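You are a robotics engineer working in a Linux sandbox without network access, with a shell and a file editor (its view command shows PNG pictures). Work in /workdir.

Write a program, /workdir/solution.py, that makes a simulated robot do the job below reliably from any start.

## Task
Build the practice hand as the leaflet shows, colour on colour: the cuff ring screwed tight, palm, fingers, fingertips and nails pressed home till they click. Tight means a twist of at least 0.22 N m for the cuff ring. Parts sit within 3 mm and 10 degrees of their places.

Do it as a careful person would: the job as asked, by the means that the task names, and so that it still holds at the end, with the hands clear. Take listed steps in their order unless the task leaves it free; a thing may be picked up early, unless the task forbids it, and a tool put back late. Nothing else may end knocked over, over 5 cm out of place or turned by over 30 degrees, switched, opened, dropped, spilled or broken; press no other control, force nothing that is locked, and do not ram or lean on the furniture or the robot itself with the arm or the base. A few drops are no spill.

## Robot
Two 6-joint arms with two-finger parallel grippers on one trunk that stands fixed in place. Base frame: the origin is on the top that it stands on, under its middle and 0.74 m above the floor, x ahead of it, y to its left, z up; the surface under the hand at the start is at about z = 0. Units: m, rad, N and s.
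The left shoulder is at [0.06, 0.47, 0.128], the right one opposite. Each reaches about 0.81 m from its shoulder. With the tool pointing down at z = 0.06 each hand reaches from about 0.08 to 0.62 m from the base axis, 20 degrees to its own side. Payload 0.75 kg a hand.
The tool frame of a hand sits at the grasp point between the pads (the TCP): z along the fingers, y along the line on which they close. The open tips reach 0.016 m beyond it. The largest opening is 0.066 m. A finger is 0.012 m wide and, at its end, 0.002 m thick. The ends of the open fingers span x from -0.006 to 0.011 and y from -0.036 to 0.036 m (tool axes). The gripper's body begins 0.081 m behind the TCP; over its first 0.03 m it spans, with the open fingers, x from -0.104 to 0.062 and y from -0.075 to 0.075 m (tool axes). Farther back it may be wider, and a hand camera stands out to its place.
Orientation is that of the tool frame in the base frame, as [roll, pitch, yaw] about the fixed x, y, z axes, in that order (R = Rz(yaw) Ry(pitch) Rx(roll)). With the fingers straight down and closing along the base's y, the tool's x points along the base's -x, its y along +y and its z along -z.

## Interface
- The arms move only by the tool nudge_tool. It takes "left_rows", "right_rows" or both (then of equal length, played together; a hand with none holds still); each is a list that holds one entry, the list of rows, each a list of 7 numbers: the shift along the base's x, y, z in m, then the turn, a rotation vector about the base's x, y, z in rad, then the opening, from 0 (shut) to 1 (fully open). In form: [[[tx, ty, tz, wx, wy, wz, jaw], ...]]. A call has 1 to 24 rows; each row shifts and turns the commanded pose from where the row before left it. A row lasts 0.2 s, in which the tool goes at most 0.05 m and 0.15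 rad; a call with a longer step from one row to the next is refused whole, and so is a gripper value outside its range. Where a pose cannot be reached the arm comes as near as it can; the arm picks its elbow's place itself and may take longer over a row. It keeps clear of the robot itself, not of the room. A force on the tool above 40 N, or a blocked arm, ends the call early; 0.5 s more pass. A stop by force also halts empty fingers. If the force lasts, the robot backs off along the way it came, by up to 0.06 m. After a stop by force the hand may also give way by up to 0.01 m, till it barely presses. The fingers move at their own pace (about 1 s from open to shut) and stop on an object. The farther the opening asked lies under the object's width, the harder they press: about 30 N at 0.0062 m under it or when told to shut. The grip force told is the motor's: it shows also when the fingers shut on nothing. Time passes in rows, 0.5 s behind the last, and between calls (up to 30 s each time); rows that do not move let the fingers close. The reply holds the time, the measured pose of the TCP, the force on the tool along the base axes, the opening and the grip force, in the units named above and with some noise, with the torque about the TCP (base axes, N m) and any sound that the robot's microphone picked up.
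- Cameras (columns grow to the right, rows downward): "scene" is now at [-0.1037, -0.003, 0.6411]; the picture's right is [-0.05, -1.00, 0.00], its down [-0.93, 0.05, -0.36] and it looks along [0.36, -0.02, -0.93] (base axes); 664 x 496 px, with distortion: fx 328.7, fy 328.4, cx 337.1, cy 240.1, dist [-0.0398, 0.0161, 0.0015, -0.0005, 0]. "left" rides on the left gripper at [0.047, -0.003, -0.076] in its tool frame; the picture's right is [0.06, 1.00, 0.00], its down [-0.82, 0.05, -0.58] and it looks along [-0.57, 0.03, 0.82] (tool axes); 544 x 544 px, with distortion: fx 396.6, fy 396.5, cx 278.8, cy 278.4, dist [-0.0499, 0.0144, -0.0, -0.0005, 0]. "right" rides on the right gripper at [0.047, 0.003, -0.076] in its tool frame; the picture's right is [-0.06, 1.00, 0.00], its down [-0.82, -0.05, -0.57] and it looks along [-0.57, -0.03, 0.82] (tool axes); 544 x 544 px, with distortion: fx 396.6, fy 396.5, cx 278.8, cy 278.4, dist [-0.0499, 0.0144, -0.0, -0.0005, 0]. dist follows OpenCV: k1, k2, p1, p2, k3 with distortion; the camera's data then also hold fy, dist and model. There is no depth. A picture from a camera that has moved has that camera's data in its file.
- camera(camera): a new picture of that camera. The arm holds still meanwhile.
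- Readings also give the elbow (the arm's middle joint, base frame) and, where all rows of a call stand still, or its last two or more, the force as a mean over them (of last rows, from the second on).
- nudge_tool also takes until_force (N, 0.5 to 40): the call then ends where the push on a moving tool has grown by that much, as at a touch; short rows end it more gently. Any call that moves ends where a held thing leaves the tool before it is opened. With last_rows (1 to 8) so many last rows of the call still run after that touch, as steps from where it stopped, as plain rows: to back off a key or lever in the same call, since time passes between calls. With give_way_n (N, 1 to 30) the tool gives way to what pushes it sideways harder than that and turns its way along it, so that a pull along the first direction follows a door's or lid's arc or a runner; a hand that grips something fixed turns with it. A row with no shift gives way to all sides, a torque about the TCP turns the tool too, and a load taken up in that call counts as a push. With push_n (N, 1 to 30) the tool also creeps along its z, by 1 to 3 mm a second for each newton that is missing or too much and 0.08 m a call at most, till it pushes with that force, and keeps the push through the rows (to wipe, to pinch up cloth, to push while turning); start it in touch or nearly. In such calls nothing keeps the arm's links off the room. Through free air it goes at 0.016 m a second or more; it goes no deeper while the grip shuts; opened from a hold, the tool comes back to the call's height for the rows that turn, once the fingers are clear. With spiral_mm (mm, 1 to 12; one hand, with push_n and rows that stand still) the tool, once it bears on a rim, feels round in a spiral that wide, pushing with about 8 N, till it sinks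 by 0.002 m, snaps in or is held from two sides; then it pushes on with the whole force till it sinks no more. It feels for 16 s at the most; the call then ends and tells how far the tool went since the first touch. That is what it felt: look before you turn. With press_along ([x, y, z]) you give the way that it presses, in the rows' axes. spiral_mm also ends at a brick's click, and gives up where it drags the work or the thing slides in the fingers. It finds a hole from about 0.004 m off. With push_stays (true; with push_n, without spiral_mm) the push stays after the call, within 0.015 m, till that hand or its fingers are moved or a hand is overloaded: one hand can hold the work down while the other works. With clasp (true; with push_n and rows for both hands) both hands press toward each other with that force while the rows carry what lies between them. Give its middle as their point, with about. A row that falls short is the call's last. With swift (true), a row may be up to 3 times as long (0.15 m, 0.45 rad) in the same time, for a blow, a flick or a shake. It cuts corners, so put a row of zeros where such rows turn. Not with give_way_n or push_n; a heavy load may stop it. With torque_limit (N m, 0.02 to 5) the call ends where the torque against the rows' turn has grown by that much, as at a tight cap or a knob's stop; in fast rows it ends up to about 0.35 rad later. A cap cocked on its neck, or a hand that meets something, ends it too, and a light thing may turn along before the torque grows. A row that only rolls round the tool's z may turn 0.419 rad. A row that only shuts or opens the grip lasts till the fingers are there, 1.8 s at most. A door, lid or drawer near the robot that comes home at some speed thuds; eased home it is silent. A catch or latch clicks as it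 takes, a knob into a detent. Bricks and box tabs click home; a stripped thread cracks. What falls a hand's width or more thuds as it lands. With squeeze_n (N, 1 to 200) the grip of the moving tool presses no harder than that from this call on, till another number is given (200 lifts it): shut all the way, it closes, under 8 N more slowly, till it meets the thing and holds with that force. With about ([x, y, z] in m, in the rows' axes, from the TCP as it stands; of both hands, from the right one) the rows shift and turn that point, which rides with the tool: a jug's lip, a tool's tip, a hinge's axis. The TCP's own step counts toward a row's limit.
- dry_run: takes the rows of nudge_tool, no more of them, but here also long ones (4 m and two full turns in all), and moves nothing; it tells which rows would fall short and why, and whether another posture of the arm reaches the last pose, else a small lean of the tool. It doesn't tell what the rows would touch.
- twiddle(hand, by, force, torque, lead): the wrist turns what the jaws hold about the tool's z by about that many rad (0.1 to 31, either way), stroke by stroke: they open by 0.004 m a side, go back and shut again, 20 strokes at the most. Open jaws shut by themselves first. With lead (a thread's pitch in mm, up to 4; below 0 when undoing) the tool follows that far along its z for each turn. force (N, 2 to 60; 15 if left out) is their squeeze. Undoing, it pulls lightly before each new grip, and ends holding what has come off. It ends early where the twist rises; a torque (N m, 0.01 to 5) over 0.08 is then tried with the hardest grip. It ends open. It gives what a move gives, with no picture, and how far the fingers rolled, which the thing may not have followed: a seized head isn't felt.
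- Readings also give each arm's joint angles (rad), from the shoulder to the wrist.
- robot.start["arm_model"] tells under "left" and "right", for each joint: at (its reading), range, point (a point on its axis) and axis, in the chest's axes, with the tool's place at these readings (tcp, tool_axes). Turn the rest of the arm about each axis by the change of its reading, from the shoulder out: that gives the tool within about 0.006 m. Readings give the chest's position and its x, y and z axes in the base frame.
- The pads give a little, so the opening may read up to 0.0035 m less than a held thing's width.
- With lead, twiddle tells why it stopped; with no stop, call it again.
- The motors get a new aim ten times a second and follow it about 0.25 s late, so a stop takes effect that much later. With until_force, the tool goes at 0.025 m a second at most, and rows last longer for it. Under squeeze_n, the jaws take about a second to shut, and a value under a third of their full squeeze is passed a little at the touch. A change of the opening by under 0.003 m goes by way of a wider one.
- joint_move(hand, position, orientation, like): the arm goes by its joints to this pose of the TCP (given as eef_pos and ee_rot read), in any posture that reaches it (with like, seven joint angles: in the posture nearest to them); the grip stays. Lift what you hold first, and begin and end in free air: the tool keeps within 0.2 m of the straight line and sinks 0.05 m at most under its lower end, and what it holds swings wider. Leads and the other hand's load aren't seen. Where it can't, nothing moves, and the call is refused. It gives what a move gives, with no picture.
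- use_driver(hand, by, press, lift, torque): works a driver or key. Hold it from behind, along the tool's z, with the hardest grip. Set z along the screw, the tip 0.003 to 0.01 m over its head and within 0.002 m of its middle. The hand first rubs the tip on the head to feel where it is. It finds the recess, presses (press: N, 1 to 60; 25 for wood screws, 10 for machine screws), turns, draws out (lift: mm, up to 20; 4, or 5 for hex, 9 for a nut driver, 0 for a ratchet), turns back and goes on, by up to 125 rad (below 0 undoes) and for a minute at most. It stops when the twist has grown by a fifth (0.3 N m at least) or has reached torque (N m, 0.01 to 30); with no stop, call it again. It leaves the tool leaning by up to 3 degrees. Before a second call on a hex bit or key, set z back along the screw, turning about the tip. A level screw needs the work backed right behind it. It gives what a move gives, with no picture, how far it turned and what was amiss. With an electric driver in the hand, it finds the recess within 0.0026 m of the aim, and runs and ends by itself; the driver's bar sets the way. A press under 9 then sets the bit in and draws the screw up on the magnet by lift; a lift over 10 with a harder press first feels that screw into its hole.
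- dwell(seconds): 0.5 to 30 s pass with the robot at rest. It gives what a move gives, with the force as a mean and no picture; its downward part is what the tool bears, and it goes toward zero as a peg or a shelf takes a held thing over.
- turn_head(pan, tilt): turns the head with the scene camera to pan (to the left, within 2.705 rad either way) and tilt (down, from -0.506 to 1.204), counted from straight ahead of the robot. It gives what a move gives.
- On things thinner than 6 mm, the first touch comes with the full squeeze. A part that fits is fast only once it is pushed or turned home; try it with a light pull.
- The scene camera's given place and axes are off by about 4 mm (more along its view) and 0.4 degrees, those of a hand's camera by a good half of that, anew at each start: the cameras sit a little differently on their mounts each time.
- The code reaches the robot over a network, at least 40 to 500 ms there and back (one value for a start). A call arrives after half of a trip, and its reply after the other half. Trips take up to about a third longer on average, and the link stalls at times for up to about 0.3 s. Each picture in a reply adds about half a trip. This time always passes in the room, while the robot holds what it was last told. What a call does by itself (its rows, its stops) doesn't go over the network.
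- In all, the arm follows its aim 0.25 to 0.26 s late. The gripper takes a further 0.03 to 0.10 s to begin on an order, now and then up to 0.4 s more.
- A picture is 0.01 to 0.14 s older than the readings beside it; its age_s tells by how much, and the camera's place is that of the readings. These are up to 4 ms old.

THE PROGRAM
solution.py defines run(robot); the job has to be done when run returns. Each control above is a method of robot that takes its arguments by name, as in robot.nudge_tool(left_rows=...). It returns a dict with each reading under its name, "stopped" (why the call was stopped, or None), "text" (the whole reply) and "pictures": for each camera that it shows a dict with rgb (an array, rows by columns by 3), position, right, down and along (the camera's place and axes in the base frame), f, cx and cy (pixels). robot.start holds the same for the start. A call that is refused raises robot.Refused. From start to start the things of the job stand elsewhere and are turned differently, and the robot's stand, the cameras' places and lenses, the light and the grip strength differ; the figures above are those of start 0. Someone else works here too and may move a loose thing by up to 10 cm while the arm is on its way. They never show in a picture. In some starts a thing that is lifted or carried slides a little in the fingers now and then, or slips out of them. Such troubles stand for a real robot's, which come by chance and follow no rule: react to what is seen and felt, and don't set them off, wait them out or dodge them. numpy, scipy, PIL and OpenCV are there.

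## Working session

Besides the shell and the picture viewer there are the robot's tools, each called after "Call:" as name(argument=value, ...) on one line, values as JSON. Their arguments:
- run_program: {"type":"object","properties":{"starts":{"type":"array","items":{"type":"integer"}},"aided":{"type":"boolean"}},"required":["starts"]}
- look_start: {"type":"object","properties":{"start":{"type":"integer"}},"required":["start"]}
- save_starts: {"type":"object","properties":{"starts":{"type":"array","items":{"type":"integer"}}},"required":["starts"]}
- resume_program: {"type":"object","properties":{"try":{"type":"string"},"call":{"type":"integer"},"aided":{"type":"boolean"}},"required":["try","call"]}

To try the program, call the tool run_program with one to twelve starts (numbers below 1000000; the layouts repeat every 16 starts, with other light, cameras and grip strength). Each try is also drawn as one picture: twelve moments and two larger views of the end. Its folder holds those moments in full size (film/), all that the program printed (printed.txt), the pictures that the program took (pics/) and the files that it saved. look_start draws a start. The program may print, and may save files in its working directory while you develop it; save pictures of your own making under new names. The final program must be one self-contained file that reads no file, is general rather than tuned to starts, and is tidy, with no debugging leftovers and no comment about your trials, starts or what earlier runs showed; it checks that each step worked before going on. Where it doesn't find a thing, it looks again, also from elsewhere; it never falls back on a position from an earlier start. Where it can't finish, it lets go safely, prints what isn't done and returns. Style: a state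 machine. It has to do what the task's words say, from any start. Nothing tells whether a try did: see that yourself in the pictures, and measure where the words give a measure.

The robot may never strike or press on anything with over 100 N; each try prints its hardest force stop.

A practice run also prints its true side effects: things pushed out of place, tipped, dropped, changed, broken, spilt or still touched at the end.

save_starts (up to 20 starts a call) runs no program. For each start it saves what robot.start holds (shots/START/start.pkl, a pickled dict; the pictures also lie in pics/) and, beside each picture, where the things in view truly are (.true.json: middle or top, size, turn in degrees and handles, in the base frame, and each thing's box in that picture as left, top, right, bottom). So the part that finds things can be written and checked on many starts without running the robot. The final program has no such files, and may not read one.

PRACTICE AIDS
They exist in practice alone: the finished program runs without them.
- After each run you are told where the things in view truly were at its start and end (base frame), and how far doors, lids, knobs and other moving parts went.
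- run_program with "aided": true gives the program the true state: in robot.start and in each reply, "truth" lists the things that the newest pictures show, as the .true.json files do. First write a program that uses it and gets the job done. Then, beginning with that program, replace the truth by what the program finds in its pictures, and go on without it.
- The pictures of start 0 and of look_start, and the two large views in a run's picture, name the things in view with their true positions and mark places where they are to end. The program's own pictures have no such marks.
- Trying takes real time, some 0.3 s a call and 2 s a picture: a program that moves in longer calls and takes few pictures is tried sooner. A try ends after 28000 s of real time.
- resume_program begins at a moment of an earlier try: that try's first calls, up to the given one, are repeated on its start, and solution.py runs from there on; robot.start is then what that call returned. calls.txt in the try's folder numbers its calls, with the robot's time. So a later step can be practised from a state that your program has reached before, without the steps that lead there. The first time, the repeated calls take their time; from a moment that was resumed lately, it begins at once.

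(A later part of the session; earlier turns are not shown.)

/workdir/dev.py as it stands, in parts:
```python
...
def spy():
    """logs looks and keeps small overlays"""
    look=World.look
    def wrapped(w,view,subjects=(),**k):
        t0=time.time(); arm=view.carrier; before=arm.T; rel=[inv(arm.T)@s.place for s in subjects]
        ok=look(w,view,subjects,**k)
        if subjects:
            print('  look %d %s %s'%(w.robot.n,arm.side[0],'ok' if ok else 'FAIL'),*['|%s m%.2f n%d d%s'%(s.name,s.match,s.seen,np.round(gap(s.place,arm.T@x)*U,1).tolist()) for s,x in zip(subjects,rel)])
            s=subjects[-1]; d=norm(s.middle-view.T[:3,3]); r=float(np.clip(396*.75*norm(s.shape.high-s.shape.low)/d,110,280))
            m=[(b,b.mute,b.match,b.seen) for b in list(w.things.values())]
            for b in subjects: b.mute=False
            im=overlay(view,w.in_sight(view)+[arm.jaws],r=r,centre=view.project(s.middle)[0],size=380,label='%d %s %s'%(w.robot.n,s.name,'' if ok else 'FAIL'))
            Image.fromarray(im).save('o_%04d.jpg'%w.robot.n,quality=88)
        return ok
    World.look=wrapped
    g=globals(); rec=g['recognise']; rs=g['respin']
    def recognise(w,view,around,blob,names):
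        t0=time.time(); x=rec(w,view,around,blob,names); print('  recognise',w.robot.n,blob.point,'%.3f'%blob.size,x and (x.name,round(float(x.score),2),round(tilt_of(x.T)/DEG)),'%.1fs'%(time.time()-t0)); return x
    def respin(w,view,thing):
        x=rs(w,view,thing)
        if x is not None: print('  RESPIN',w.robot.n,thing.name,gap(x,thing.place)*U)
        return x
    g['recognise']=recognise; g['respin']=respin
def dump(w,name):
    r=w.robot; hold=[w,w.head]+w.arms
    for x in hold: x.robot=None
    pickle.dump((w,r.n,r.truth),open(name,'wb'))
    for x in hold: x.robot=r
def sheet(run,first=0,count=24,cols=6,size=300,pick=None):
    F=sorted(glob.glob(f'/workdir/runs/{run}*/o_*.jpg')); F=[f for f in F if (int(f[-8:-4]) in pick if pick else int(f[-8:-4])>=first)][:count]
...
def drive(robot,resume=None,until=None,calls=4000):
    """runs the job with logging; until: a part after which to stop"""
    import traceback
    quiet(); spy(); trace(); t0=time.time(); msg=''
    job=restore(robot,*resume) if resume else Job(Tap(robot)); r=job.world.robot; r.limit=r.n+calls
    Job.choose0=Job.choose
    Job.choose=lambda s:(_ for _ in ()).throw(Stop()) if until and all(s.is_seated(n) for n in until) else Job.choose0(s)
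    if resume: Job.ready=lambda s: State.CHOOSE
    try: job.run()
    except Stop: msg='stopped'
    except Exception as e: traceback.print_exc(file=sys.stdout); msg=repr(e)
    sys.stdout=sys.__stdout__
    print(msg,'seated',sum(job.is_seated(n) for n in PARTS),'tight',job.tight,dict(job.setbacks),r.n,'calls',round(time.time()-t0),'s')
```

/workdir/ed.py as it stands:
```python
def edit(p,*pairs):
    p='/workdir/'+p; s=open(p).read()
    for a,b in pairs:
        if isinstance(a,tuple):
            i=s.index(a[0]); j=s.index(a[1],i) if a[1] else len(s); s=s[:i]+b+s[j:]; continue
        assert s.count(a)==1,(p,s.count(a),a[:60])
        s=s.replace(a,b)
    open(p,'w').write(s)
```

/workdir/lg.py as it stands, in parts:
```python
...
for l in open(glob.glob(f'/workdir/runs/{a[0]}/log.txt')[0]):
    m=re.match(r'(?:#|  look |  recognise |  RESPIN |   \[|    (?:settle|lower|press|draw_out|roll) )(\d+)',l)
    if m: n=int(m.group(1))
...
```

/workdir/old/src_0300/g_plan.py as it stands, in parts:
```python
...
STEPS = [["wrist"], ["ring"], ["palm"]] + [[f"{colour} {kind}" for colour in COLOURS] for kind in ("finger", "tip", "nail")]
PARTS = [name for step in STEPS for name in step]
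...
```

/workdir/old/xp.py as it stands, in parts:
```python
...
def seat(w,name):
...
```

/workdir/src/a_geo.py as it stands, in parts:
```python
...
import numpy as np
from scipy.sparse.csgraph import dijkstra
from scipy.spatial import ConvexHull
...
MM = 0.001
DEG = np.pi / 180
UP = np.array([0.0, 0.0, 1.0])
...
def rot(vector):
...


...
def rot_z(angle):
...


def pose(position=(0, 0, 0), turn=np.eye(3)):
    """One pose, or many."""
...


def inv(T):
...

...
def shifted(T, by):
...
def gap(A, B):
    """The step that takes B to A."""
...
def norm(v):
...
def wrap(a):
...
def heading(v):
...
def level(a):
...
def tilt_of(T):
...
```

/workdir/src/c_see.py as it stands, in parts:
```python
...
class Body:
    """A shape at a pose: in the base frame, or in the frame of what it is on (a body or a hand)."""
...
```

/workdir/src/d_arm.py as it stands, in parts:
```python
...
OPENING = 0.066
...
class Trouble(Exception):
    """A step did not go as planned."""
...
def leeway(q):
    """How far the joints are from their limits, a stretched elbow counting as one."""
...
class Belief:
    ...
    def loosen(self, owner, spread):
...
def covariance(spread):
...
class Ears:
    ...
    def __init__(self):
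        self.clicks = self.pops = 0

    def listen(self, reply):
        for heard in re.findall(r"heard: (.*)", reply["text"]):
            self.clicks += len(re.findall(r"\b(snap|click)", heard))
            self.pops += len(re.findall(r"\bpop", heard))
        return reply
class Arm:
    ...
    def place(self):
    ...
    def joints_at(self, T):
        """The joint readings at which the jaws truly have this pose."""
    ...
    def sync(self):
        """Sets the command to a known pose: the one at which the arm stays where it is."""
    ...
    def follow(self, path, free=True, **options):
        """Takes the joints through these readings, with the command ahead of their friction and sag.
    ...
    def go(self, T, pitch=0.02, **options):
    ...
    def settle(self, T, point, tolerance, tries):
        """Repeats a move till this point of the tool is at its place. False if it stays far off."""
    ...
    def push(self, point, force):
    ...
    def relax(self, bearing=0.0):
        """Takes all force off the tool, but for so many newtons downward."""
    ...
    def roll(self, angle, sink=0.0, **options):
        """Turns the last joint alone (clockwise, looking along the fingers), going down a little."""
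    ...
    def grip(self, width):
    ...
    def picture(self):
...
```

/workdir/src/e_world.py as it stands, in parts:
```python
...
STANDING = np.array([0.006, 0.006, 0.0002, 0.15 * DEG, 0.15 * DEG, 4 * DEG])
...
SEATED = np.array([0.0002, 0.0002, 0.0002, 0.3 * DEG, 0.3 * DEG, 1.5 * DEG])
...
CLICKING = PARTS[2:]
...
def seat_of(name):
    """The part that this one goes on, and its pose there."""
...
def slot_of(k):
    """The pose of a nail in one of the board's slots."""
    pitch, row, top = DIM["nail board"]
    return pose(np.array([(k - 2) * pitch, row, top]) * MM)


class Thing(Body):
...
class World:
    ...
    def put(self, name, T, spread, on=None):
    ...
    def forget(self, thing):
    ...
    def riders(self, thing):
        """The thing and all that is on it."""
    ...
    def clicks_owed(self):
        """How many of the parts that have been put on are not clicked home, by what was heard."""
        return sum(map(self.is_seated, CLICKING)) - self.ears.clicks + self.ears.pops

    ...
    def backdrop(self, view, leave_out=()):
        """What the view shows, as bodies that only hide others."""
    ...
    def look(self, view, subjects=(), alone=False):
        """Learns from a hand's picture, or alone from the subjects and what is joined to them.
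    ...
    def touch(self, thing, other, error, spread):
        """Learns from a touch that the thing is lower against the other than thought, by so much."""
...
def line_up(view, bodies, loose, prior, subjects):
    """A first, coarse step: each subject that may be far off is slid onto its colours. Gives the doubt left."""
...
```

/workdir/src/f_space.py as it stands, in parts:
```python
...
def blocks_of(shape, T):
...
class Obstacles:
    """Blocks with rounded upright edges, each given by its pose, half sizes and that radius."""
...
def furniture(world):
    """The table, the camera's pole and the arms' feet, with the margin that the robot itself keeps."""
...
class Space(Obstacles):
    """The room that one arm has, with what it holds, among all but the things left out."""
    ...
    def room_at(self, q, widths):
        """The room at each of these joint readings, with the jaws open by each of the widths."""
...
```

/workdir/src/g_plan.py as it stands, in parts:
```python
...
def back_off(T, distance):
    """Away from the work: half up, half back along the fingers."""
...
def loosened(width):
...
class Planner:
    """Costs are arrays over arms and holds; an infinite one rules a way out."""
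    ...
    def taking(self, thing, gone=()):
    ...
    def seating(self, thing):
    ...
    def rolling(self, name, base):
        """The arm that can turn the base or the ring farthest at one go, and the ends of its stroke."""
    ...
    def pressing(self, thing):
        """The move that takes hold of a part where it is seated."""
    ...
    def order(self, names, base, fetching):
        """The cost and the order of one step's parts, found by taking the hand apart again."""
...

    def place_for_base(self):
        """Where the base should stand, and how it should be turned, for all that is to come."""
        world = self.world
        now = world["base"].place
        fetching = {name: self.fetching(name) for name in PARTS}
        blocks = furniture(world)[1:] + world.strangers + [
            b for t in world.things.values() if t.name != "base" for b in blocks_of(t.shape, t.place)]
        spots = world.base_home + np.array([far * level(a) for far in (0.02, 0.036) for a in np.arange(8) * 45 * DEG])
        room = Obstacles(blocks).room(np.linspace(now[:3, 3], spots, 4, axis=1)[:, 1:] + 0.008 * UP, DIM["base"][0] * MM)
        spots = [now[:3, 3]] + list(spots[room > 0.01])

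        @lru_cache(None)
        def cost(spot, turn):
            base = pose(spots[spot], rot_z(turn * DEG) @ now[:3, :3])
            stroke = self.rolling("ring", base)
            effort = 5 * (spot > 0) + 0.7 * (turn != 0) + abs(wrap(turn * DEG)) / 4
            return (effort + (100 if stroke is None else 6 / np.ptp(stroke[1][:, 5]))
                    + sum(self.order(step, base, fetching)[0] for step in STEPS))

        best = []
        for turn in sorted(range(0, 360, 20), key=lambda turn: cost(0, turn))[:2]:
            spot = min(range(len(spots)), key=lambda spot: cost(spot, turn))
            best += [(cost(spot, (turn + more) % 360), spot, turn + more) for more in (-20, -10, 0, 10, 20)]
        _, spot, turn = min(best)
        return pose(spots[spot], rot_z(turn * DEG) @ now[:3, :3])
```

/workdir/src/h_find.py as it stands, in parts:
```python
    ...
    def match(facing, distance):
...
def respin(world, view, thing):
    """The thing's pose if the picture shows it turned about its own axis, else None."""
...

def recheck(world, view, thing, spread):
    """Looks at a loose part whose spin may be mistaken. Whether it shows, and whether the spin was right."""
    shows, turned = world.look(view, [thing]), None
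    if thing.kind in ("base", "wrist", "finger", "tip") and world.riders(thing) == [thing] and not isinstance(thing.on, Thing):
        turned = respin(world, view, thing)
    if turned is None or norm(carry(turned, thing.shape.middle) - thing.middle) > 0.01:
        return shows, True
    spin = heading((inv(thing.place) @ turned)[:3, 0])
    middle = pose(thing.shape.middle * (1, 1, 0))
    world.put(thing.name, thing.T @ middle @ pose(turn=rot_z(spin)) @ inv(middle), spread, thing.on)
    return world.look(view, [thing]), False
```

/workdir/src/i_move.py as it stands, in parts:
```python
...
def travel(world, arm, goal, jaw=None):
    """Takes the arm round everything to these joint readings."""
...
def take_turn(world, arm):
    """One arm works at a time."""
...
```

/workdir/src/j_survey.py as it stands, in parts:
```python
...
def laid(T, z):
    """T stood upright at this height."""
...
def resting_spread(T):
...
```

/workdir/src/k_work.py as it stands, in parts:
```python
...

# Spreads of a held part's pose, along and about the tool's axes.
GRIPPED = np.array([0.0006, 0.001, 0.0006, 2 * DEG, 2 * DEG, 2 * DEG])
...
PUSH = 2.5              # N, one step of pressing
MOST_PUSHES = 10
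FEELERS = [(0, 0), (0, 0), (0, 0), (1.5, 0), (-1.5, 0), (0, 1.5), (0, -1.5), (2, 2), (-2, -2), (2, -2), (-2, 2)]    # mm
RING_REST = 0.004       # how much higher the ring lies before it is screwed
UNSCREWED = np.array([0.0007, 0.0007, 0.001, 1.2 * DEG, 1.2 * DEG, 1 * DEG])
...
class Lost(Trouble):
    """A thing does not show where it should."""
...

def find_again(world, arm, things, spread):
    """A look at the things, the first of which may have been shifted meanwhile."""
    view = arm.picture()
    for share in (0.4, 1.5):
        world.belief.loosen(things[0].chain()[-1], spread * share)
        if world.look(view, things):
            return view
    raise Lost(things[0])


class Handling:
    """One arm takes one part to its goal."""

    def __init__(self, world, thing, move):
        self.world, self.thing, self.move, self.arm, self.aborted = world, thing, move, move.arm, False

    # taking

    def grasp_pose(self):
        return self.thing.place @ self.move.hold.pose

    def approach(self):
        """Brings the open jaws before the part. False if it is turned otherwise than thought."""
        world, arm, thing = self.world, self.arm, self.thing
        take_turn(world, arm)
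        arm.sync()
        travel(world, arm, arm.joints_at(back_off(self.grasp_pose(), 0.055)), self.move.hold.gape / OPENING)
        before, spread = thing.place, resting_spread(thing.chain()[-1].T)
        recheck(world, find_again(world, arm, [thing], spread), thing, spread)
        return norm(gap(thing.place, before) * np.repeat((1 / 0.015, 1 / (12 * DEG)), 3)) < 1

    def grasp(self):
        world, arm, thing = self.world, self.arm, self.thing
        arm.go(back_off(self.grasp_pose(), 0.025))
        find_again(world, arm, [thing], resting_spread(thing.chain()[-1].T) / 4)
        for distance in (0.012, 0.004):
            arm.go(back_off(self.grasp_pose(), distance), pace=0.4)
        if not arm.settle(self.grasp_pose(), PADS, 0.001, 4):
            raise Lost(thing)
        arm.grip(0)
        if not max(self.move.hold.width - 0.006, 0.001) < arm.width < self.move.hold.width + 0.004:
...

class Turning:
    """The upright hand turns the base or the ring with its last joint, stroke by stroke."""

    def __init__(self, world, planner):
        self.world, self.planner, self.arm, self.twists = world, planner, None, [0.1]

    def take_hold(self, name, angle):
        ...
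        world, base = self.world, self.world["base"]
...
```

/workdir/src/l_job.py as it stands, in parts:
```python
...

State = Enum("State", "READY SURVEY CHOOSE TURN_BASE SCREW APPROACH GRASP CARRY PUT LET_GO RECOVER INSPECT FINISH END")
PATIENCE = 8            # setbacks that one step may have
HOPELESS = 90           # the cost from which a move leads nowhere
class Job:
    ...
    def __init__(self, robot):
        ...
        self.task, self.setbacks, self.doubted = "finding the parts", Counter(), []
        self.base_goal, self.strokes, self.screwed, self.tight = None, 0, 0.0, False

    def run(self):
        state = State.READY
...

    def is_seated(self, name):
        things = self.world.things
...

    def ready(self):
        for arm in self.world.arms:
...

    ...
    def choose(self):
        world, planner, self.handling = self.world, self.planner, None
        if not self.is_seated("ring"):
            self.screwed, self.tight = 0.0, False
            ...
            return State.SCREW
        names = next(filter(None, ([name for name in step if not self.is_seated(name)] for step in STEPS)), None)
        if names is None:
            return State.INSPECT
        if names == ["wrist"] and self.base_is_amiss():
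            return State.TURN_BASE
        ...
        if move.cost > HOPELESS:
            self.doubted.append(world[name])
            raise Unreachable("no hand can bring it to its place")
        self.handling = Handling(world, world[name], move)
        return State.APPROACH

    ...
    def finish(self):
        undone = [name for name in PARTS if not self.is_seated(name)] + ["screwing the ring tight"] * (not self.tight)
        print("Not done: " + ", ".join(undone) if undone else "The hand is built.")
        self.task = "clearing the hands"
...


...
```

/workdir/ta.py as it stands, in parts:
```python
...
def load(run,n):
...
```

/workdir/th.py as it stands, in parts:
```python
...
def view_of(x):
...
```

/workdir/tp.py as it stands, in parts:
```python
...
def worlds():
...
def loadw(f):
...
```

```bash
cd /workdir; cat > t.py <<'EOF'
from ed import edit
edit('src/h_find.py',
(('def recheck(',None),'''def recheck(world, view, thing, spread):
    """Looks at a loose part whose spin may be mistaken. Whether it shows, and whether the spin was right."""
    shows, turned = world.look(view, [thing]), None
    if thing.kind in ("base", "wrist", "finger", "tip") and world.riders(thing) == [thing] and thing.on is None:
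        turned = respin(world, view, thing)
    if turned is None or norm(carry(turned, thing.shape.middle) - thing.middle) > 0.01:
        return shows, True
    spin = heading((inv(thing.place) @ turned)[:3, 0])
    middle = pose(thing.shape.middle * (1, 1, 0))
    world.put(thing.name, thing.T @ middle @ pose(turn=rot_z(spin)) @ inv(middle), spread)
    return world.look(view, [thing]), False


# Spreads of a held part's pose, along and about the tool's axes.
GRIPPED = np.array([0.0006, 0.001, 0.0006, 2 * DEG, 2 * DEG, 2 * DEG])
CREPT = np.array([0.0005, 0.0001, 0.0005, 0.3 * DEG, 1.2 * DEG, 0.5 * DEG])
SLID = np.array([0.003, 0.0006, 0.003, 5 * DEG, 7 * DEG, 7 * DEG])
PADS = np.array([PAD_MIDDLE, 0.0, 0.009])


def about_pads(T, spread):
    lever = np.eye(6)
    lever[:3, 3:] = np.cross(np.eye(3), T[:3, 3] - PADS).T
    return lever @ covariance(spread) @ lever.T


def slid_pose(world, view, thing):
    """The pose of a held part if it clearly sits otherwise in the jaws than thought, else None."""
    around, axis, across = world.backdrop(view, [thing]), thing.T[:3, 2], np.array([0.0, 1.0, 0.0])

    def tried(turn, spread, reaches):
        body = Body(thing.shape, pose(PADS, rot(turn * DEG)) @ pose(-PADS) @ thing.T, thing.on)
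        loose, prior = [thing.on, body], block_diag(1e-12 * np.eye(6), about_pads(body.T, spread))
        starts = [thing.on.T, body.T]
        line_up(view, around + [body], loose, prior, [body])
        fit(view, around + [body], loose, prior, reaches, starts)
        return body.match * (body.seen > 8) - 0.005 * abs(gap(body.T, thing.T)[3:] @ axis) / DEG, body.T

    as_thought = tried(np.zeros(3), CREPT + GRIPPED / 2, (6, 4, 3, 2, 2))[0]
    if as_thought > 0.76:
        return None
    turns = [np.zeros(3)] + [way * turn for way in (-1, 1) for turn in (9 * np.cross(axis, across), 12 * axis)]
    turns += [way * angle * across for way in (-1, 1) for angle in (10, 20, 35, 50)[:2 if as_thought > 0.5 else 4]]
    score, T = max((tried(turn, SLID, (14, 9, 6, 4, 3, 2, 2)) for turn in turns), key=lambda entry: entry[0])
    return T if score > max(as_thought + 0.04, thing.least_match) else None
'''))
edit('src/a_geo.py',('from scipy.sparse','from scipy.linalg import block_diag\nfrom scipy.sparse'))
edit('src/k_work.py',
(('# Spreads of a held','PUSH = '),''),
(('FEELERS =','RING_REST'),'''FEELERS = (0, 0, 0, 1.3, -1.3, 2.5, -2.5)      # mm off the aim along the line of sight, try by try
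'''),
(('def find_again','class Turning'),'''def find_again(world, arm, things, spread):
    """A look at the things, the first of which may have been shifted meanwhile."""
    view = arm.picture()
    for share in (0.4, 1.5):
        world.belief.loosen(things[0].chain()[-1], spread * share)
        if world.look(view, things):
            return view
    raise Lost(things[0])


class Handling:
    """One arm takes one part to its goal."""

    def __init__(self, world, thing, move):
        self.world, self.thing, self.move, self.arm, self.aborted = world, thing, move, move.arm, False
        self.held_before = self.owed_before = 0

    # taking

    def grasp_pose(self):
        return self.thing.place @ self.move.hold.pose

    def approach(self):
        """Brings the open jaws before the part. False if it is turned otherwise than thought."""
        world, arm, thing = self.world, self.arm, self.thing
        take_turn(world, arm)
        arm.sync()
        travel(world, arm, arm.joints_at(back_off(self.grasp_pose(), 0.055)), self.move.hold.gape / OPENING)
        before, spread = thing.place, resting_spread(thing.chain()[-1].T)
        recheck(world, find_again(world, arm, [thing], spread), thing, spread)
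        return norm(gap(thing.place, before) * np.repeat((1 / 0.015, 1 / (12 * DEG)), 3)) < 1

    def grasp(self):
        world, arm, thing = self.world, self.arm, self.thing
        arm.go(back_off(self.grasp_pose(), 0.025))
        find_again(world, arm, [thing], resting_spread(thing.chain()[-1].T) / 4)
        for distance in (0.012, 0.004):
            arm.go(back_off(self.grasp_pose(), distance), pace=0.4)
        if not arm.settle(self.grasp_pose(), PADS, 0.001, 4):
            raise Lost(thing)
        arm.grip(0)
        if not max(self.move.hold.width - 0.006, 0.001) < arm.width < self.move.hold.width + 0.004:
            raise Lost(thing)
        T = inv(arm.T) @ thing.place
        world.put(thing.name, shifted(T, (0, -(T @ self.move.hold.pose)[1, 3], 0)), about_pads(T, GRIPPED), arm)
        arm.held = thing

    def lift(self):
        """False if the part turns out to be held otherwise than planned."""
        arm, start = self.arm, self.arm.T
        for height in (0.008, 0.03):
            arm.go(shifted(start, height * UP), pace=0.3, free=height > 0.01)
        self.see_held(arm.picture())
        return norm(gap(inv(self.thing.T), self.move.hold.pose)[3:]) < 10 * DEG

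    def see_held(self, view):
        """Measures how the part sits in the jaws, where it may have slid."""
        world, thing = self.world, self.thing
        slid = slid_pose(world, view, thing)
        if slid is None:
            world.belief.loosen(thing, about_pads(thing.T, CREPT))
        else:
            world.put(thing.name, slid, about_pads(slid, GRIPPED), self.arm)
        if self.arm.width < 0.001 or not world.look(view, [thing], alone=True):
            raise Lost(thing)

    # putting

    @property
    def goal(self):
        return self.move.goal if self.move.on is None else self.move.on.place @ self.move.goal

    @property
    def entry(self):
        return 0.0 if self.move.on is None else ENTRY[self.thing.kind]

    @property
    def bottom(self):
        return RING_REST * (self.thing.kind == "ring" and self.move.final)

    @property
    def clicks(self):
        return self.move.final and self.thing.name in CLICKING

    @property
    def error(self):
        return self.thing.place[:3, 3] - self.goal[:3, 3]

    def prick_ears(self):
        self.held_before, self.owed_before = self.world.ears.holding, self.world.clicks_owed

    @property
    def clicked(self):
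        """While a lower part still owes its click, one click alone does not tell."""
        heard = self.world.ears.holding - self.held_before
        return self.clicks and heard > max(self.owed_before, 0)

    def tool_at(self, height, aside=0):
        return shifted(self.goal, height * UP + aside) @ inv(self.thing.T)

    def carry(self):
        """Brings the part over its goal, high enough to touch nothing before it has looked."""
        world, arm = self.world, self.arm
        for _ in range(3):
            heights = self.entry + HOVER + np.arange(0.01, 0.07, 0.01)
            q = arm.joints_at(np.array([self.tool_at(height) for height in heights]))
            room = Space(world, arm, load=self.thing).room_at(np.nan_to_num(q), [arm.width])
            merit = np.where(leeway(q) > 0, np.minimum(room, 0.009) - 0.02 * heights, -1)
            travel(world, arm, q[merit.argmax()] if merit.max() > -1 else arm.joints_at(self.tool_at(self.entry + HOVER)))
            self.aim(STANDING / 3)
            if norm(self.error[:2]) < 0.015 and norm(gap(self.thing.place, self.goal)[3:]) < 12 * DEG:
                break
        while self.error[2] > self.entry + HOVER + 0.02:
            arm.go(self.tool_at(self.error[2] - 0.015))

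    def aim(self, spread):
        """Looks at the held part together with the nearest thing that shows of what it goes on."""
        world, view = self.world, self.arm.picture()
        self.see_held(view)
        if self.move.on is None:
            return
        chain = self.move.on.chain()
        for share in (1, 3):
            world.belief.loosen(chain[-1], spread * share)
            if any(world.look(view, [self.thing, landmark], alone=True) for landmark in chain):
                return
        raise Lost(self.move.on)

    def lower(self, bottom, aside=0):
        """Goes down in short steps, till the part is there or does not follow."""
        while not self.clicked and self.error[2] > bottom + 0.001:
            before = self.error[2]
            self.arm.go(self.tool_at(max(before - 0.006, bottom - 0.002), aside), pace=0.1, free=False)
            if before - self.error[2] < 0.001:
                break

    def insert(self):
        """Finds the way into the seat; where the part lands on the rim, it is lifted and aimed anew."""
        world, arm, thing, entry = self.world, self.arm, self.thing, self.entry
        for feeler in FEELERS:
            arm.go(self.tool_at(entry + HOVER))
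            self.aim(STANDING / 30)
            aside = feeler * MM * level(heading(self.goal[:3, 3] - (arm.T @ arm.eye)[:3, 3]))
            arm.go(self.tool_at(entry + 0.006, aside), pace=0.3)
            self.prick_ears()
            arm.settle(self.tool_at(entry + 0.0025, aside), thing.T[:3, 3], 0.0007, 5)
            self.lower(self.bottom, aside)
            if thing.kind == "nail" and self.error[2] > 0.003:
                self.press(2)
            if self.clicked or self.error[2] < min(entry - 0.0018, self.bottom + 0.008):
                if self.press_home():
                    return
            elif abs(self.error[2] - entry) < 0.002:
                world.touch(thing, self.move.on, self.error[2] - entry, 0.0004)
            self.draw_out()
        raise Trouble(f"the {thing.name} does not go in")

    def press(self, pushes):
        arm, start = self.arm, self.error
        for _ in range(pushes):
            if self.clicked or norm((self.error - start)[:2]) > 0.004:
                break
            arm.push(self.thing.place[:3, 3], -PUSH * UP)

    def press_home(self):
        """Whether the part is all the way in. Where the clicks leave a doubt, a light pull tells."""
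        arm = self.arm
        self.press(MOST_PUSHES if self.clicks else 1)
        if self.clicked or not self.clicks:
            return self.clicked or self.error[2] < self.bottom + 0.003
        arm.relax(REST)
        self.aim(STANDING / 10)
        for _ in range(2):
            arm.push(self.thing.place[:3, 3], PUSH * UP)
        return self.error[2] < 0.0012

    def press_again(self):
        """Presses on a part that is in its seat, and thereby on all that is under it."""
        self.held_before, self.owed_before = self.world.ears.holding, self.world.clicks_owed - 2
        self.press(MOST_PUSHES - 3)

    def draw_out(self):
        """Lifts the part straight up, till it is clear of its seat."""
        for _ in range(int(self.entry / 0.005) + 3):
            if self.error[2] > self.entry + 0.004:
                return
            self.arm.go(shifted(self.arm.T, 0.008 * UP), pace=0.3, free=False)
        raise Trouble(f"the {self.thing.name} is stuck")

    def set_down(self):
        self.arm.go(self.tool_at(0.008), pace=0.4)
        self.lower(-0.004)

    def let_go(self):
        """Leaves the part where it is meant to be, and looks whether it stays."""
        world, arm, thing, move = self.world, self.arm, self.thing, self.move
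        pops = world.ears.pops
        arm.relax(REST * self.clicks)
        if world.ears.pops > pops:
            self.prick_ears()
            self.press(MOST_PUSHES)
        if move.on is None:
            upright = tilt_of(move.goal) < 0.2
            world.put(thing.name, laid(thing.place, 0) if upright else pose(thing.place[:3, 3] - self.error * UP, move.goal[:3, :3]),
                      resting_spread(move.goal) / (3 if upright else 1))
        else:
            spread = SEATED if self.clicks else UNSCREWED if self.bottom else IN_SLOT
            world.put(thing.name, shifted(move.goal, self.bottom * UP), spread, move.on)
        arm.held, start = None, arm.T
        arm.grip(loosened(move.hold.width))
        for distance in (0.012, 0.035):
            arm.go(back_off(start, distance), pace=0.4)
        find_again(world, arm, [thing], STANDING / 3)

    # when it goes wrong

    def still_holds(self):
        self.arm.grip(0)
        return self.arm.width > max(self.move.hold.width - 0.008, 0.001)

    def abort(self):
        """Gets the part clear of its goal, to be set down elsewhere."""
        self.aborted = True
        if norm(self.error[:2]) < 0.01:
            self.draw_out()

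    def abandon(self):
        """Lowers the part onto whatever is under it and lets go; where it then is has to be found out."""
        world, arm = self.world, self.arm
        try:
            for _ in range(30 * self.still_holds()):
                height = arm.T[2, 3]
                arm.go(shifted(arm.T, -0.009 * UP), pace=0.3, free=False)
                if height - arm.T[2, 3] < 0.003:
                    break
        except Trouble:
            arm.relax()
        arm.held = None
        world.forget(self.thing)


'''),
('MOST_PUSHES = 10\n','MOST_PUSHES = 10\nREST = 1.5              # N, left on a clicked part so that the hand does not pull it off again\n'))
edit('src/d_arm.py',('''        self.clicks = self.pops = 0
''','''        self.clicks = self.pops = 0

    @property
    def holding(self):
        return self.clicks - self.pops
'''))
edit('src/e_world.py',('- self.ears.clicks + self.ears.pops','- self.ears.holding'))
EOF
python3 t.py; sed -n 1,30p src/b_shape.py
```

```text
# ---------------------------------------------------------------- shapes of the parts (mm)
# A part's frame: origin under its socket, z up, the thumb toward -x, the nails toward -y.

ANY, SKIN, WHITE, DARK, METAL, HOLE, RED, YELLOW, GREEN, BLUE, PURPLE, GOLD, JAW = range(13)
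COLOURS = ("red", "yellow", "green", "blue", "purple")
PAINT = dict(zip(COLOURS, (RED, YELLOW, GREEN, BLUE, PURPLE)))


class Shape:
    """A stack of convex slabs and flat faces. Pieces of one surface have no edge between them.
    For keeping clear of it there are coarser blocks: middle, half sizes and the corners' radius."""

    def __init__(self):
        self.chunks, self.pieces, self.blocks, self.count, self.surfaces = [], [], [], 0, 0

    def block(self, rings, rounded):
        first = 0
        for k in range(1, len(rings)):
            if k == len(rings) - 1 or abs(rings[k][0, 2] - rings[first][0, 2]) >= 14:
                points = np.concatenate(rings[first:k + 1]) * MM
                half = np.ptp(points, axis=0) / 2
                self.blocks.append(np.r_[points.min(0) + half, half, half[:2].min() * rounded])
                first = k

    def surface(self):
        self.surfaces += 1
        return self.surfaces

    def add(self, points, stuff, surface=None, normal=(0, 0, 0), height=None, trust=1.0, ahead=0.0):
        points = np.asarray(points, float) * MM
```

```bash
cd /workdir; cat > t2.py <<'EOF'
import re,glob,sys
for f in sorted(glob.glob('runs/%s*/log.txt'%sys.argv[1])):
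    name='';last=None;snap=False;out=[]
    for l in open(f):
        m=re.match(r'#\d+ PUT the (.*?) *$',l)
        if m: name=m[1]
        if 'heard: snap' in l: snap=True
        m=re.match(r'    lower (\d+) off \[(.*?)\] F \[(.*?)\]',l)
        if m: last=(int(m[1]),float(m[2].split(',')[2]),float(m[3].split(',')[2])); ls=snap; snap=False
        m=re.match(r'    press (\d+) off \[(.*?)\] F \[(.*?)\]',l)
        if m and snap: out.append('%s +%d z%.1f F%.0f>%.0f'%(name,int(m[1])-last[0],last[1],last[2],float(m[3].split(',')[2]))); snap=False
    print(f,'; '.join(out))
EOF
python3 t2.py 031
```

```text
runs/031_start0/log.txt 
runs/031_start10/log.txt 
runs/031_start3/log.txt red finger +2 z4.4 F1>5; blue tip +1 z0.7 F3>6
runs/031_start5/log.txt yellow tip +1 z1.5 F1>6
runs/031_start9/log.txt palm +1 z0.9 F4>11; purple tip +1 z0.8 F4>7; blue tip +1 z5.3 F7>5; yellow nail +1 z5.2 F6>8; purple nail +1 z2.2 F6>6; green nail +5 z5.2 F8>8
```

```bash
cd /workdir; cat > t.py <<'EOF'
from ed import edit
edit('src/k_work.py',
('MOST_PUSHES = 10\n','PUSHES = dict(wrist=1, ring=1, palm=7, finger=5, tip=5, nail=7)     # the most steps that a part gets\n'),
(('    def prick_ears','    def tool_at'),'''    def prick_ears(self):
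        self.held_before, self.owed_before = self.world.ears.holding, max(self.world.clicks_owed, 0)

    @property
    def heard(self):
        return self.clicks * (self.world.ears.holding - self.held_before)

    @property
    def clicked(self):
        """While another part still owes its click, one click alone does not tell."""
        return self.heard > self.owed_before

'''),
(('    def press_home','    def draw_out'),'''    def press_home(self):
        """Presses on the part, and thereby on all that is under it. Whether it is all the way in."""
        self.press(PUSHES[self.thing.kind] if self.move.final else 1)
        return self.clicked or self.error[2] < self.bottom + 0.003 and (self.heard > 0 or not self.clicks)

'''),
('''            self.prick_ears()
            self.press(MOST_PUSHES)
''','''            self.prick_ears()
            self.press_home()
'''),
('''            upright = tilt_of(move.goal) < 0.2
            world.put(thing.name, laid(thing.place, 0) if upright else pose(thing.place[:3, 3] - self.error * UP, move.goal[:3, :3]),
                      resting_spread(move.goal) / (3 if upright else 1))
''','''            world.put(thing.name, shifted(move.goal, self.error * (1, 1, 0)), resting_spread(move.goal) / 2)
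'''))
edit('src/l_job.py',
('GRASP CARRY PUT LET_GO','GRASP CARRY PUT PRESS LET_GO'),
('''        self.base_goal, self.strokes, self.screwed, self.tight = None, 0, 0.0, False
''','''        self.base_goal, self.strokes, self.screwed, self.tight = None, 0, 0.0, False
        self.pressed = Counter()
'''),
(('    def is_seated','    def ready'),''),
('''        if not self.is_seated("ring"):''','''        if not world.is_seated("ring"):'''),
('''if not self.is_seated(name)] for step in STEPS)), None)
        if names is None:
            return State.INSPECT
''','''if not world.is_seated(name)] for step in STEPS)), None)
        if names is None:
            return State.PRESS if world.clicks_owed > 0 and sum(self.pressed.values()) < 7 else State.INSPECT
'''),
('''            self.doubted.append(world[name])
''','''            self.doubted.append(world[name])
            self.setbacks[self.task] += 2
'''),
('''    def let_go(self):
''','''    def press(self):
        """A click is missing: each nail in turn is pressed again, and with it all that carries it."""
        name = min(STEPS[-1], key=lambda name: self.pressed[name])
        self.task, self.pressed[name] = f"the {name}", self.pressed[name] + 1
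        move = self.planner.pressing(self.world[name])
        if move.cost > HOPELESS:
            return State.CHOOSE
        self.handling = Handling(self.world, self.world[name], move)
        self.handling.approach()
        self.handling.grasp()
        self.handling.prick_ears()
        self.handling.press_home()
        return State.LET_GO

    def let_go(self):
'''),
('''        undone = [name for name in PARTS if not self.is_seated(name)] + ["screwing the ring tight"] * (not self.tight)
''','''        undone = [name for name in PARTS if not self.world.is_seated(name)]
        undone += ["screwing the ring tight"] * (not self.tight) + ["a part has not clicked"] * (self.world.clicks_owed > 0)
'''))
edit('dev.py',
("all(s.is_seated(n) for n in until)","all(s.world.is_seated(n) for n in until)"),
("sum(job.is_seated(n) for n in PARTS)","sum(job.world.is_seated(n) for n in PARTS),'owed',job.world.clicks_owed"),
("g['recognise']=recognise; g['respin']=respin","""g['recognise']=recognise; g['respin']=respin
    sp=g['slid_pose']
    def slid_pose(w,view,thing):
        x=sp(w,view,thing)
        if x is not None: print('  SLID',w.robot.n,thing.name,(gap(x,thing.T)*U).round(1).tolist())
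        return x
    g['slid_pose']=slid_pose"""))
edit('lg.py',("  RESPIN |","  RESPIN |  SLID |"))
EOF
python3 t.py; cat > t2.py <<'EOF'
from dev import *
from th import view_of
X=pickle.load(open('v/held.pkl','rb'))
class W:
    def backdrop(s,v,lo): return [s.j]
w=W(); t0=time.time(); n=0; last=None
for x in X:
    if x['state'] not in('GRASP','CARRY'): continue
    v,w.j=view_of(x); th=Thing(x['name'],inv(x['hold'].pose),v.carrier)
    T=slid_pose(w,v,th); n+=1
    if T is not None:
        b=Body(th.shape,T,v.carrier); fit(v,[w.j,b],[v.carrier,b],covariance([1e-6]*6+[.001]*3+[.03]*3),(3,2,2))
        print(x['run'][-6:],x['n'],x['name'],x['desc'],'log m%.2f new m%.2f'%(x['match'],b.match),(gap(b.T,th.T)*U).round(1))
print(n,time.time()-t0)
EOF
python3 t2.py
```

```text
start0 329 purple finger L55 b250 log m0.35 new m0.79 [-0.6  5.9 -1.2 -3.1  2.1 11.6]
start0 332 purple finger L55 b250 log m0.76 new m0.76 [-0.4  6.1 -1.3 -4.3  2.5 11.1]
start0 472 red finger L12 b40 log m0.30 new m0.64 [-1.1  1.5  1.  -9.4 -0.4  1.3]
start0 475 red finger L12 b40 log m0.70 new m0.72 [-1.3  1.7  1.7 -9.6 -1.1  3.6]
start3 703 blue nail L55 b270 log m0.54 new m0.73 [ 0.3  0.1 -3.4 -0.2  5.6  0.4]
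start3 707 blue nail L55 b270 log m0.46 new m0.70 [ 0.3  0.1 -3.4 -0.3  5.9  0.2]
start3 758 blue nail L24 b0 log m0.60 new m0.79 [-0.7 -0.8  3.9  3.6  3.5  1.3]
start3 760 blue nail L24 b0 log m0.54 new m0.70 [ 0.2 -0.4  1.   2.4  2.  -0.7]
start3 917 purple nail L24 b0 log m0.61 new m0.75 [ 0.9 -0.5 -1.2  2.  -0.9 -2.1]
start3 968 purple nail L24 b0 log m0.55 new m0.67 [ 0.9 -0.7 -2.1  3.8  2.8  2.2]
start3 971 purple nail L24 b0 log m0.53 new m0.73 [ 0.5 -0.8  0.1  4.4  2.4  1.7]
start5 303 purple finger L24 b230 log m0.37 new m0.66 [-0.4  1.  -1.1 -8.2  0.4 -2.3]
start5 306 purple finger L24 b230 log m0.44 new m0.77 [-0.4  1.1 -1.1 -8.3  0.1 -2. ]
start5 795 green tip L12 b180 log m0.61 new m0.80 [1.  0.  1.1 2.  1.2 9.2]
start5 981 purple nail L16 b0 log m0.58 new m0.66 [-1.1 -0.6  0.6  1.8 -3.4 -0.8]
start5 984 purple nail L16 b0 log m0.36 new m0.63 [-2.  -0.9 -0.7  2.4  4.5 -4.1]
start9 357 purple finger L24 b230 log m0.31 new m0.69 [ -0.2   1.4  -0.3 -10.7   0.7  -0.8]
start9 359 purple finger L24 b230 log m0.37 new m0.61 [ -0.    1.4  -0.5 -10.5   0.7  -0.7]
start9 496 red finger L12 b350 log m0.36 new m0.68 [ 1.3 -0.2  4.2  2.   0.3 -0.4]
start9 565 blue tip L50 b10 log m0.40 new m0.67 [ -0.2   0.2 -11.6   0.1   0.1   0.8]
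start9 567 blue tip L50 b10 log m0.52 new m0.73 [  0.    0.  -10.1  -1.6  -1.   -1.1]
start9 672 blue nail L24 b180 log m0.57 new m0.65 [-0.6  1.1  0.5 -4.3  1.2  4.5]
start9 674 blue nail L24 b180 log m0.65 new m0.73 [-0.4  1.2  0.1 -5.   1.5  2.6]
start9 699 yellow nail L24 b180 log m0.46 new m0.65 [-0.2  0.4 -0.3 -0.9  2.1  5. ]
start9 701 yellow nail L24 b180 log m0.30 new m0.76 [ 0.4  2.1 -1.2 -6.7  2.3  3.8]
start9 731 purple nail L16 b180 log m0.55 new m0.65 [ 0.8  0.6  0.  -2.7  0.6  1.3]
start9 733 purple nail L16 b180 log m0.75 new m0.78 [ 0.7  0.7  0.4 -2.9 -1.2  1.5]
start9 760 green nail L16 b180 log m0.72 new m0.80 [-1.4  0.9  0.5 -3.1  0.1  1.9]
start9 762 green nail L16 b180 log m0.76 new m0.79 [-1.4  1.   0.3 -3.4 -1.5  2. ]
137 26.27966618537903
```

```bash
cd /workdir; cat > t2.py <<'EOF'
from tp import *
W=worlds()
for k in map(int,sys.argv[1:]):
    if k not in W: continue
    w=loadw(W[k]); P=Planner(w); t0=time.time(); now=w['base'].place
    fetching={n:P.fetching(n) for n in PARTS}
    def cost(spot,turn):
        base=pose(spot,rot_z(turn*DEG)@now[:3,:3]); s=P.rolling('ring',base)
        return (100 if s is None else 6/np.ptp(s[1][:,5]))+sum(P.order(step,base,fetching)[0] for step in STEPS)
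    C=np.array([cost(now[:3,3],t) for t in range(0,360,15)]); t=C.argmin()*15
    S=[cost(now[:3,3]+.035*level(a*DEG),t) for a in range(0,360,60)]
    print(k,now[:2,3],np.minimum(C,199).round().astype(int).tolist(),'slid',np.round(S).astype(int).tolist(),'%.0fs'%(time.time()-t0),flush=True)
EOF
(python3 t2.py 0 1 2 3 5 7 > v/a.txt &  python3 t2.py 9 10 11 12 13 14 > v/b.txt; wait); cat v/a.txt v/b.txt
```

```text
0 [ 0.16 -0.01] [19, 19, 19, 19, 20, 19, 28, 19, 21, 21, 28, 60, 32, 23, 21, 20, 18, 18, 18, 17, 17, 18, 18, 19] slid [18, 20, 18, 17, 20, 20] 32s
1 [0.25 0.  ] [49, 46, 40, 34, 33, 32, 31, 32, 37, 33, 33, 34, 42, 91, 199, 94, 77, 74, 74, 74, 73, 73, 74, 74] slid [34, 37, 31, 29, 31, 34] 23s
2 [0.13 0.05] [16, 16, 16, 16, 16, 16, 16, 16, 16, 16, 16, 17, 17, 17, 20, 21, 21, 22, 23, 22, 21, 21, 17, 18] slid [16, 16, 17, 22, 23, 20] 26s
3 [0.27 0.01] [51, 51, 49, 49, 49, 49, 50, 58, 134, 50, 47, 43, 41, 41, 40, 41, 42, 52, 55, 135, 199, 197, 62, 56] slid [48, 50, 45, 39, 41, 47] 21s
5 [0.14 0.02] [89, 34, 31, 30, 30, 30, 30, 30, 30, 30, 33, 34, 35, 29, 28, 28, 28, 28, 29, 29, 29, 30, 34, 85] slid [29, 35, 34, 33, 29, 27] 27s
7 [0.17 0.02] [69, 68, 66, 65, 28, 27, 72, 25, 23, 23, 24, 28, 28, 28, 30, 29, 30, 35, 132, 73, 70, 68, 68, 68] slid [25, 31, 31, 23, 23, 24] 26s
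9 [ 0.19 -0.  ] [29, 24, 24, 24, 24, 27, 23, 23, 24, 24, 23, 24, 23, 24, 24, 24, 24, 24, 24, 24, 25, 25, 29, 50] slid [24, 28, 25, 22, 22, 22] 31s
10 [0.3  0.01] [34, 35, 38, 42, 42, 55, 199, 199, 193, 138, 135, 75, 73, 72, 72, 73, 73, 75, 157, 158, 39, 35, 32, 35] slid [40, 41, 35, 29, 36, 40] 21s
11 [ 0.21 -0.09] [26, 26, 27, 26, 23, 27, 27, 32, 29, 29, 28, 27, 27, 29, 30, 31, 30, 32, 35, 39, 37, 29, 31, 29] slid [26, 23, 22, 24, 25, 26] 23s
12 [ 0.09 -0.23] [44, 43, 43, 42, 44, 44, 44, 42, 36, 33, 33, 36, 32, 32, 35, 38, 44, 48, 49, 45, 45, 45, 44, 44] slid [32, 31, 30, 33, 34, 33] 18s
13 [0.23 0.02] [164, 75, 69, 68, 68, 67, 67, 67, 68, 68, 69, 42, 73, 25, 24, 26, 28, 30, 30, 33, 32, 34, 40, 90] slid [27, 31, 30, 24, 23, 25] 25s
14 [ 0.22 -0.03] [41, 40, 37, 37, 36, 37, 41, 42, 41, 39, 39, 39, 39, 39, 39, 40, 38, 41, 38, 41, 42, 41, 41, 43] slid [35, 51, 43, 40, 37, 36] 24s
```

```bash
cd /workdir; cat > t.py <<'EOF'
from ed import edit
edit('src/g_plan.py',
(('    def place_for_base',None),'''    def place_for_base(self):
        """How the base should be turned for all that is to come; it is shifted only where turning does not do."""
        world, now = self.world, self.world["base"].place
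        fetching, turns = {name: self.fetching(name) for name in PARTS}, wrap(np.arange(24) * 15 * DEG)

        def cost(base):
            stroke = self.rolling("ring", base)
            return ((100 if stroke is None else 6 / np.ptp(stroke[1][:, 5]))
                    + sum(self.order(step, base, fetching)[0] for step in STEPS))

        def best_at(spot):
            poses = pose(spot, rot_z(turns) @ now[:3, :3])
            costs = np.array([cost(base) for base in poses])
            brink = np.clip(np.maximum(np.roll(costs, 1), np.roll(costs, -1)) - costs, 0, 15)
            costs += 0.3 * brink + 0.7 * (turns != 0) + np.abs(turns) / 4
            return costs.min(), poses[costs.argmin()]

        least, best = best_at(now[:3, 3])
        if least < 60:
            return best
        blocks = furniture(world)[1:] + world.strangers + [
            b for t in world.things.values() if t.name != "base" for b in blocks_of(t.shape, t.place)]
        spots = world.base_home + 0.036 * np.array([level(a) for a in np.arange(8) * 45 * DEG])
        room = Obstacles(blocks).room(np.linspace(now[:3, 3], spots, 4, axis=1)[:, 1:] + 0.008 * UP, DIM["base"][0] * MM)
        spot = min([now[:3, 3], *spots[room > 0.01]], key=lambda spot: cost(pose(spot, best[:3, :3])))
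        return min((least, best), best_at(spot), key=lambda option: option[0])[1]
'''))
EOF
python3 t.py; (python3 tp.py 0 1 2 3 5 7 > v/a.txt 2>&1 &  python3 tp.py 9 10 11 12 13 14 > v/b.txt 2>&1; wait); cat v/a.txt v/b.txt
```

```text
== 0 base [ 0.16 -0.01] 77 -> [ 0.16 -0.01] 17 26s sum 16.2
     ring:r 3.2 L0 b10
== 1 base [0.25 0.  ] -44 -> [0.25 0.  ] 46 17s sum 33.3
     ring:r 6.1 L30 b220 | blue nail:r 5.0 L0 b180 ->(-0.10,-0.03) | blue nail:r 0.3 L24 b0 | purple nail:r 3.5 L24 b0 | yellow nail:r 5.8 L40 b0
== 2 base [0.13 0.05] 1 -> [0.13 0.05] 31 19s sum 17.3
     ring:l 3.2 L0 b110 | green tip:r 3.4 L12 b20
== 3 base [0.27 0.01] -141 -> [0.27 0.01] 69 16s sum 50.7
     ring:r 3.2 L0 b220 | green finger:l 15.9 L66 b280 ->(0.12,0.00) | green finger:l 0.7 L12 b180 | purple tip:l 8.0 L0 b0 | blue nail:r 9.2 L55 b270 ->(-0.10,-0.03) | blue nail:r 0.5 L24 b0 | purple nail:r 3.5 L24 b0
== 5 base [0.14 0.02] 179 -> [0.14 0.02] 59 21s sum 29.1
     ring:r 3.2 L0 b170 | green finger:l 11.2 L-15 b100 | blue finger:l 3.5 L24 b200
== 7 base [0.17 0.02] -102 -> [0.17 0.02] 18 20s sum 22.5
     ring:r 6.0 L30 b300 | yellow tip:r 3.0 L35 b80
== 9 base [ 0.19 -0.  ] 180 -> [ 0.19 -0.  ] -135 24s sum 125.4
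     ring:r 3.2 L0 b80 | blue tip:l 7.1 L55 b40 | red nail:r 104.1 L16 b0 ->(-0.05,-0.03) | red nail:r 104.1 L16 b0 ->(-0.05,-0.03) | red nail:r 104.1 L16 b0 ->(-0.05,-0.03) | red nail:r 104.1 L16 b0 ->(-0.05,-0.03)
== 10 base [0.3  0.01] 52 -> [0.3  0.01] 22 15s sum 31.6
     ring:r 3.2 L0 b0 | palm:r 8.1 L50 b90 ->(0.10,0.18) | palm:l 0.1 L0 b180 | purple nail:r 4.3 L24 b0
== 11 base [ 0.21 -0.09] -90 -> [ 0.21 -0.09] -30 17s sum 31.2
     ring:r 2.8 L0 b70 | palm:r 5.4 L-68 b270 | purple tip:r 2.6 L24 b330 | blue tip:l 7.5 L45 b230 ->(0.10,-0.24) | blue tip:r 1.2 L12 b180
== 12 base [ 0.09 -0.23] 93 -> [ 0.09 -0.23] -72 14s sum 32.4
     ring:r 3.4 L0 b160 | palm:r 7.0 L-68 b90 | yellow finger:l 2.7 L45 b350 | blue tip:l 5.7 L24 b60 ->(0.29,-0.06) | blue tip:r 1.1 L24 b180
== 13 base [0.23 0.02] 168 -> [0.23 0.02] 18 18s sum 28.0
     ring:r 3.1 L0 b120 | blue tip:l 7.3 L35 b150 ->(0.30,0.21) | blue tip:l 1.1 L12 b0 | purple nail:r 3.5 L24 b0
== 14 base [ 0.22 -0.03] -83 -> [ 0.22 -0.03] -23 19s sum 38.1
     ring:r 3.1 L0 b140 | red finger:r 3.3 L0 b350 | purple tip:l 2.6 L24 b350 | yellow tip:l 11.4 L-60 b190 | red tip:l 2.5 L24 b50 | yellow nail:r 7.5 L-34 b180
```

```bash
cd /workdir; cat > t2.py <<'EOF'
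from tp import *
W=worlds(); w=loadw(W[9]); P=Planner(w); now=w['base'].place
B=pose(now[:3,3],rot_z(45*DEG)@now[:3,:3]); w['base'].T=B
print('board',w['nail board'].place[:2,3],heading(w['nail board'].place[:3,0])/DEG,[(n,w[n].place[:2,3]) for n in STEPS[-1]])
for n in PARTS[:-5]:
    p,T=seat_of(n); w.put(n,T,SEATED,w[p])
print(P.order(STEPS[-1],B,{n:P.fetching(n) for n in STEPS[-1]}))
t=w['red nail']; H=holds_of('red nail')
print('lean',H.lean,'\nbear',H.bearing)
print('take',P.taking(t).round(1)); print('seat',P.seating(t).round(1)); print('fetch',P.fetching('red nail').round(1))
EOF
python3 t2.py
```

```text
board [ 0.24 -0.22] -81.07466852368604 [('red nail', array([ 0.21, -0.23])), ('yellow nail', array([ 0.22, -0.32])), ('green nail', array([ 0.2 , -0.18])), ('blue nail', array([ 0.19, -0.13])), ('purple nail', array([ 0.21, -0.28]))]
(np.float64(3.2946611511394424), ['yellow nail', 'green nail', 'purple nail', 'blue nail', 'red nail'])
lean [-34. -34. -24. -24. -12. -12.   0.   0.   8.   8.  16.  16.  24.  24.  32.  32.  40.  40.  55.  55.  62.  62.  70.  70. -90. -90.  78.  78.  90.  90. 105. 105.] 
bear [ 0 18  0 18  0 18  0 18  0 18  0 18  0 18  0 18  0 18  9 27  9 27  9 27  9 27  9 27  9 27  9 27]
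take [[ inf  inf  inf  inf  inf  inf  inf  inf  inf  inf  inf  inf  inf  inf  inf  inf  inf  inf  inf  inf  inf  inf  inf  inf  inf  inf  inf  inf  inf  inf  inf  inf]
 [ 2.8  2.6  1.8  1.7  0.9  0.9  0.3  0.3  0.1  0.2  0.1  0.1  0.1  0.2  0.5  0.7  1.3  1.6  4.5  4.6  4.6  inf 12.1  inf  inf  inf  inf  inf  inf  inf  inf  inf]]
seat [[inf 0.2 inf 0.2 inf 0.1 9.2 0.3 0.5 3.3 0.2 inf 0.2 inf 0.2 inf 0.3 inf inf inf inf inf inf inf inf inf inf inf inf inf inf inf]
 [inf inf inf inf inf inf inf inf inf inf inf inf inf inf inf inf inf inf inf inf inf inf inf inf inf inf inf inf inf inf inf inf]]
fetch [[9.  9.  8.2 8.2 7.4 7.4 6.9 6.9 6.7 6.7 6.6 6.6 6.6 6.6 7.  7.  1.6 7.8 9.6 9.6 9.6 9.6 9.9 9.9 9.6 9.6 9.6 9.6 9.6 9.6 9.9 9.9]
 [2.8 2.5 1.8 1.7 0.9 0.9 0.3 0.3 0.1 0.2 0.1 0.1 0.1 0.2 0.5 0.7 1.3 1.6 4.5 4.6 4.6 8.1 8.4 8.4 8.1 8.1 8.1 8.1 8.1 8.1 8.4 8.4]]
```

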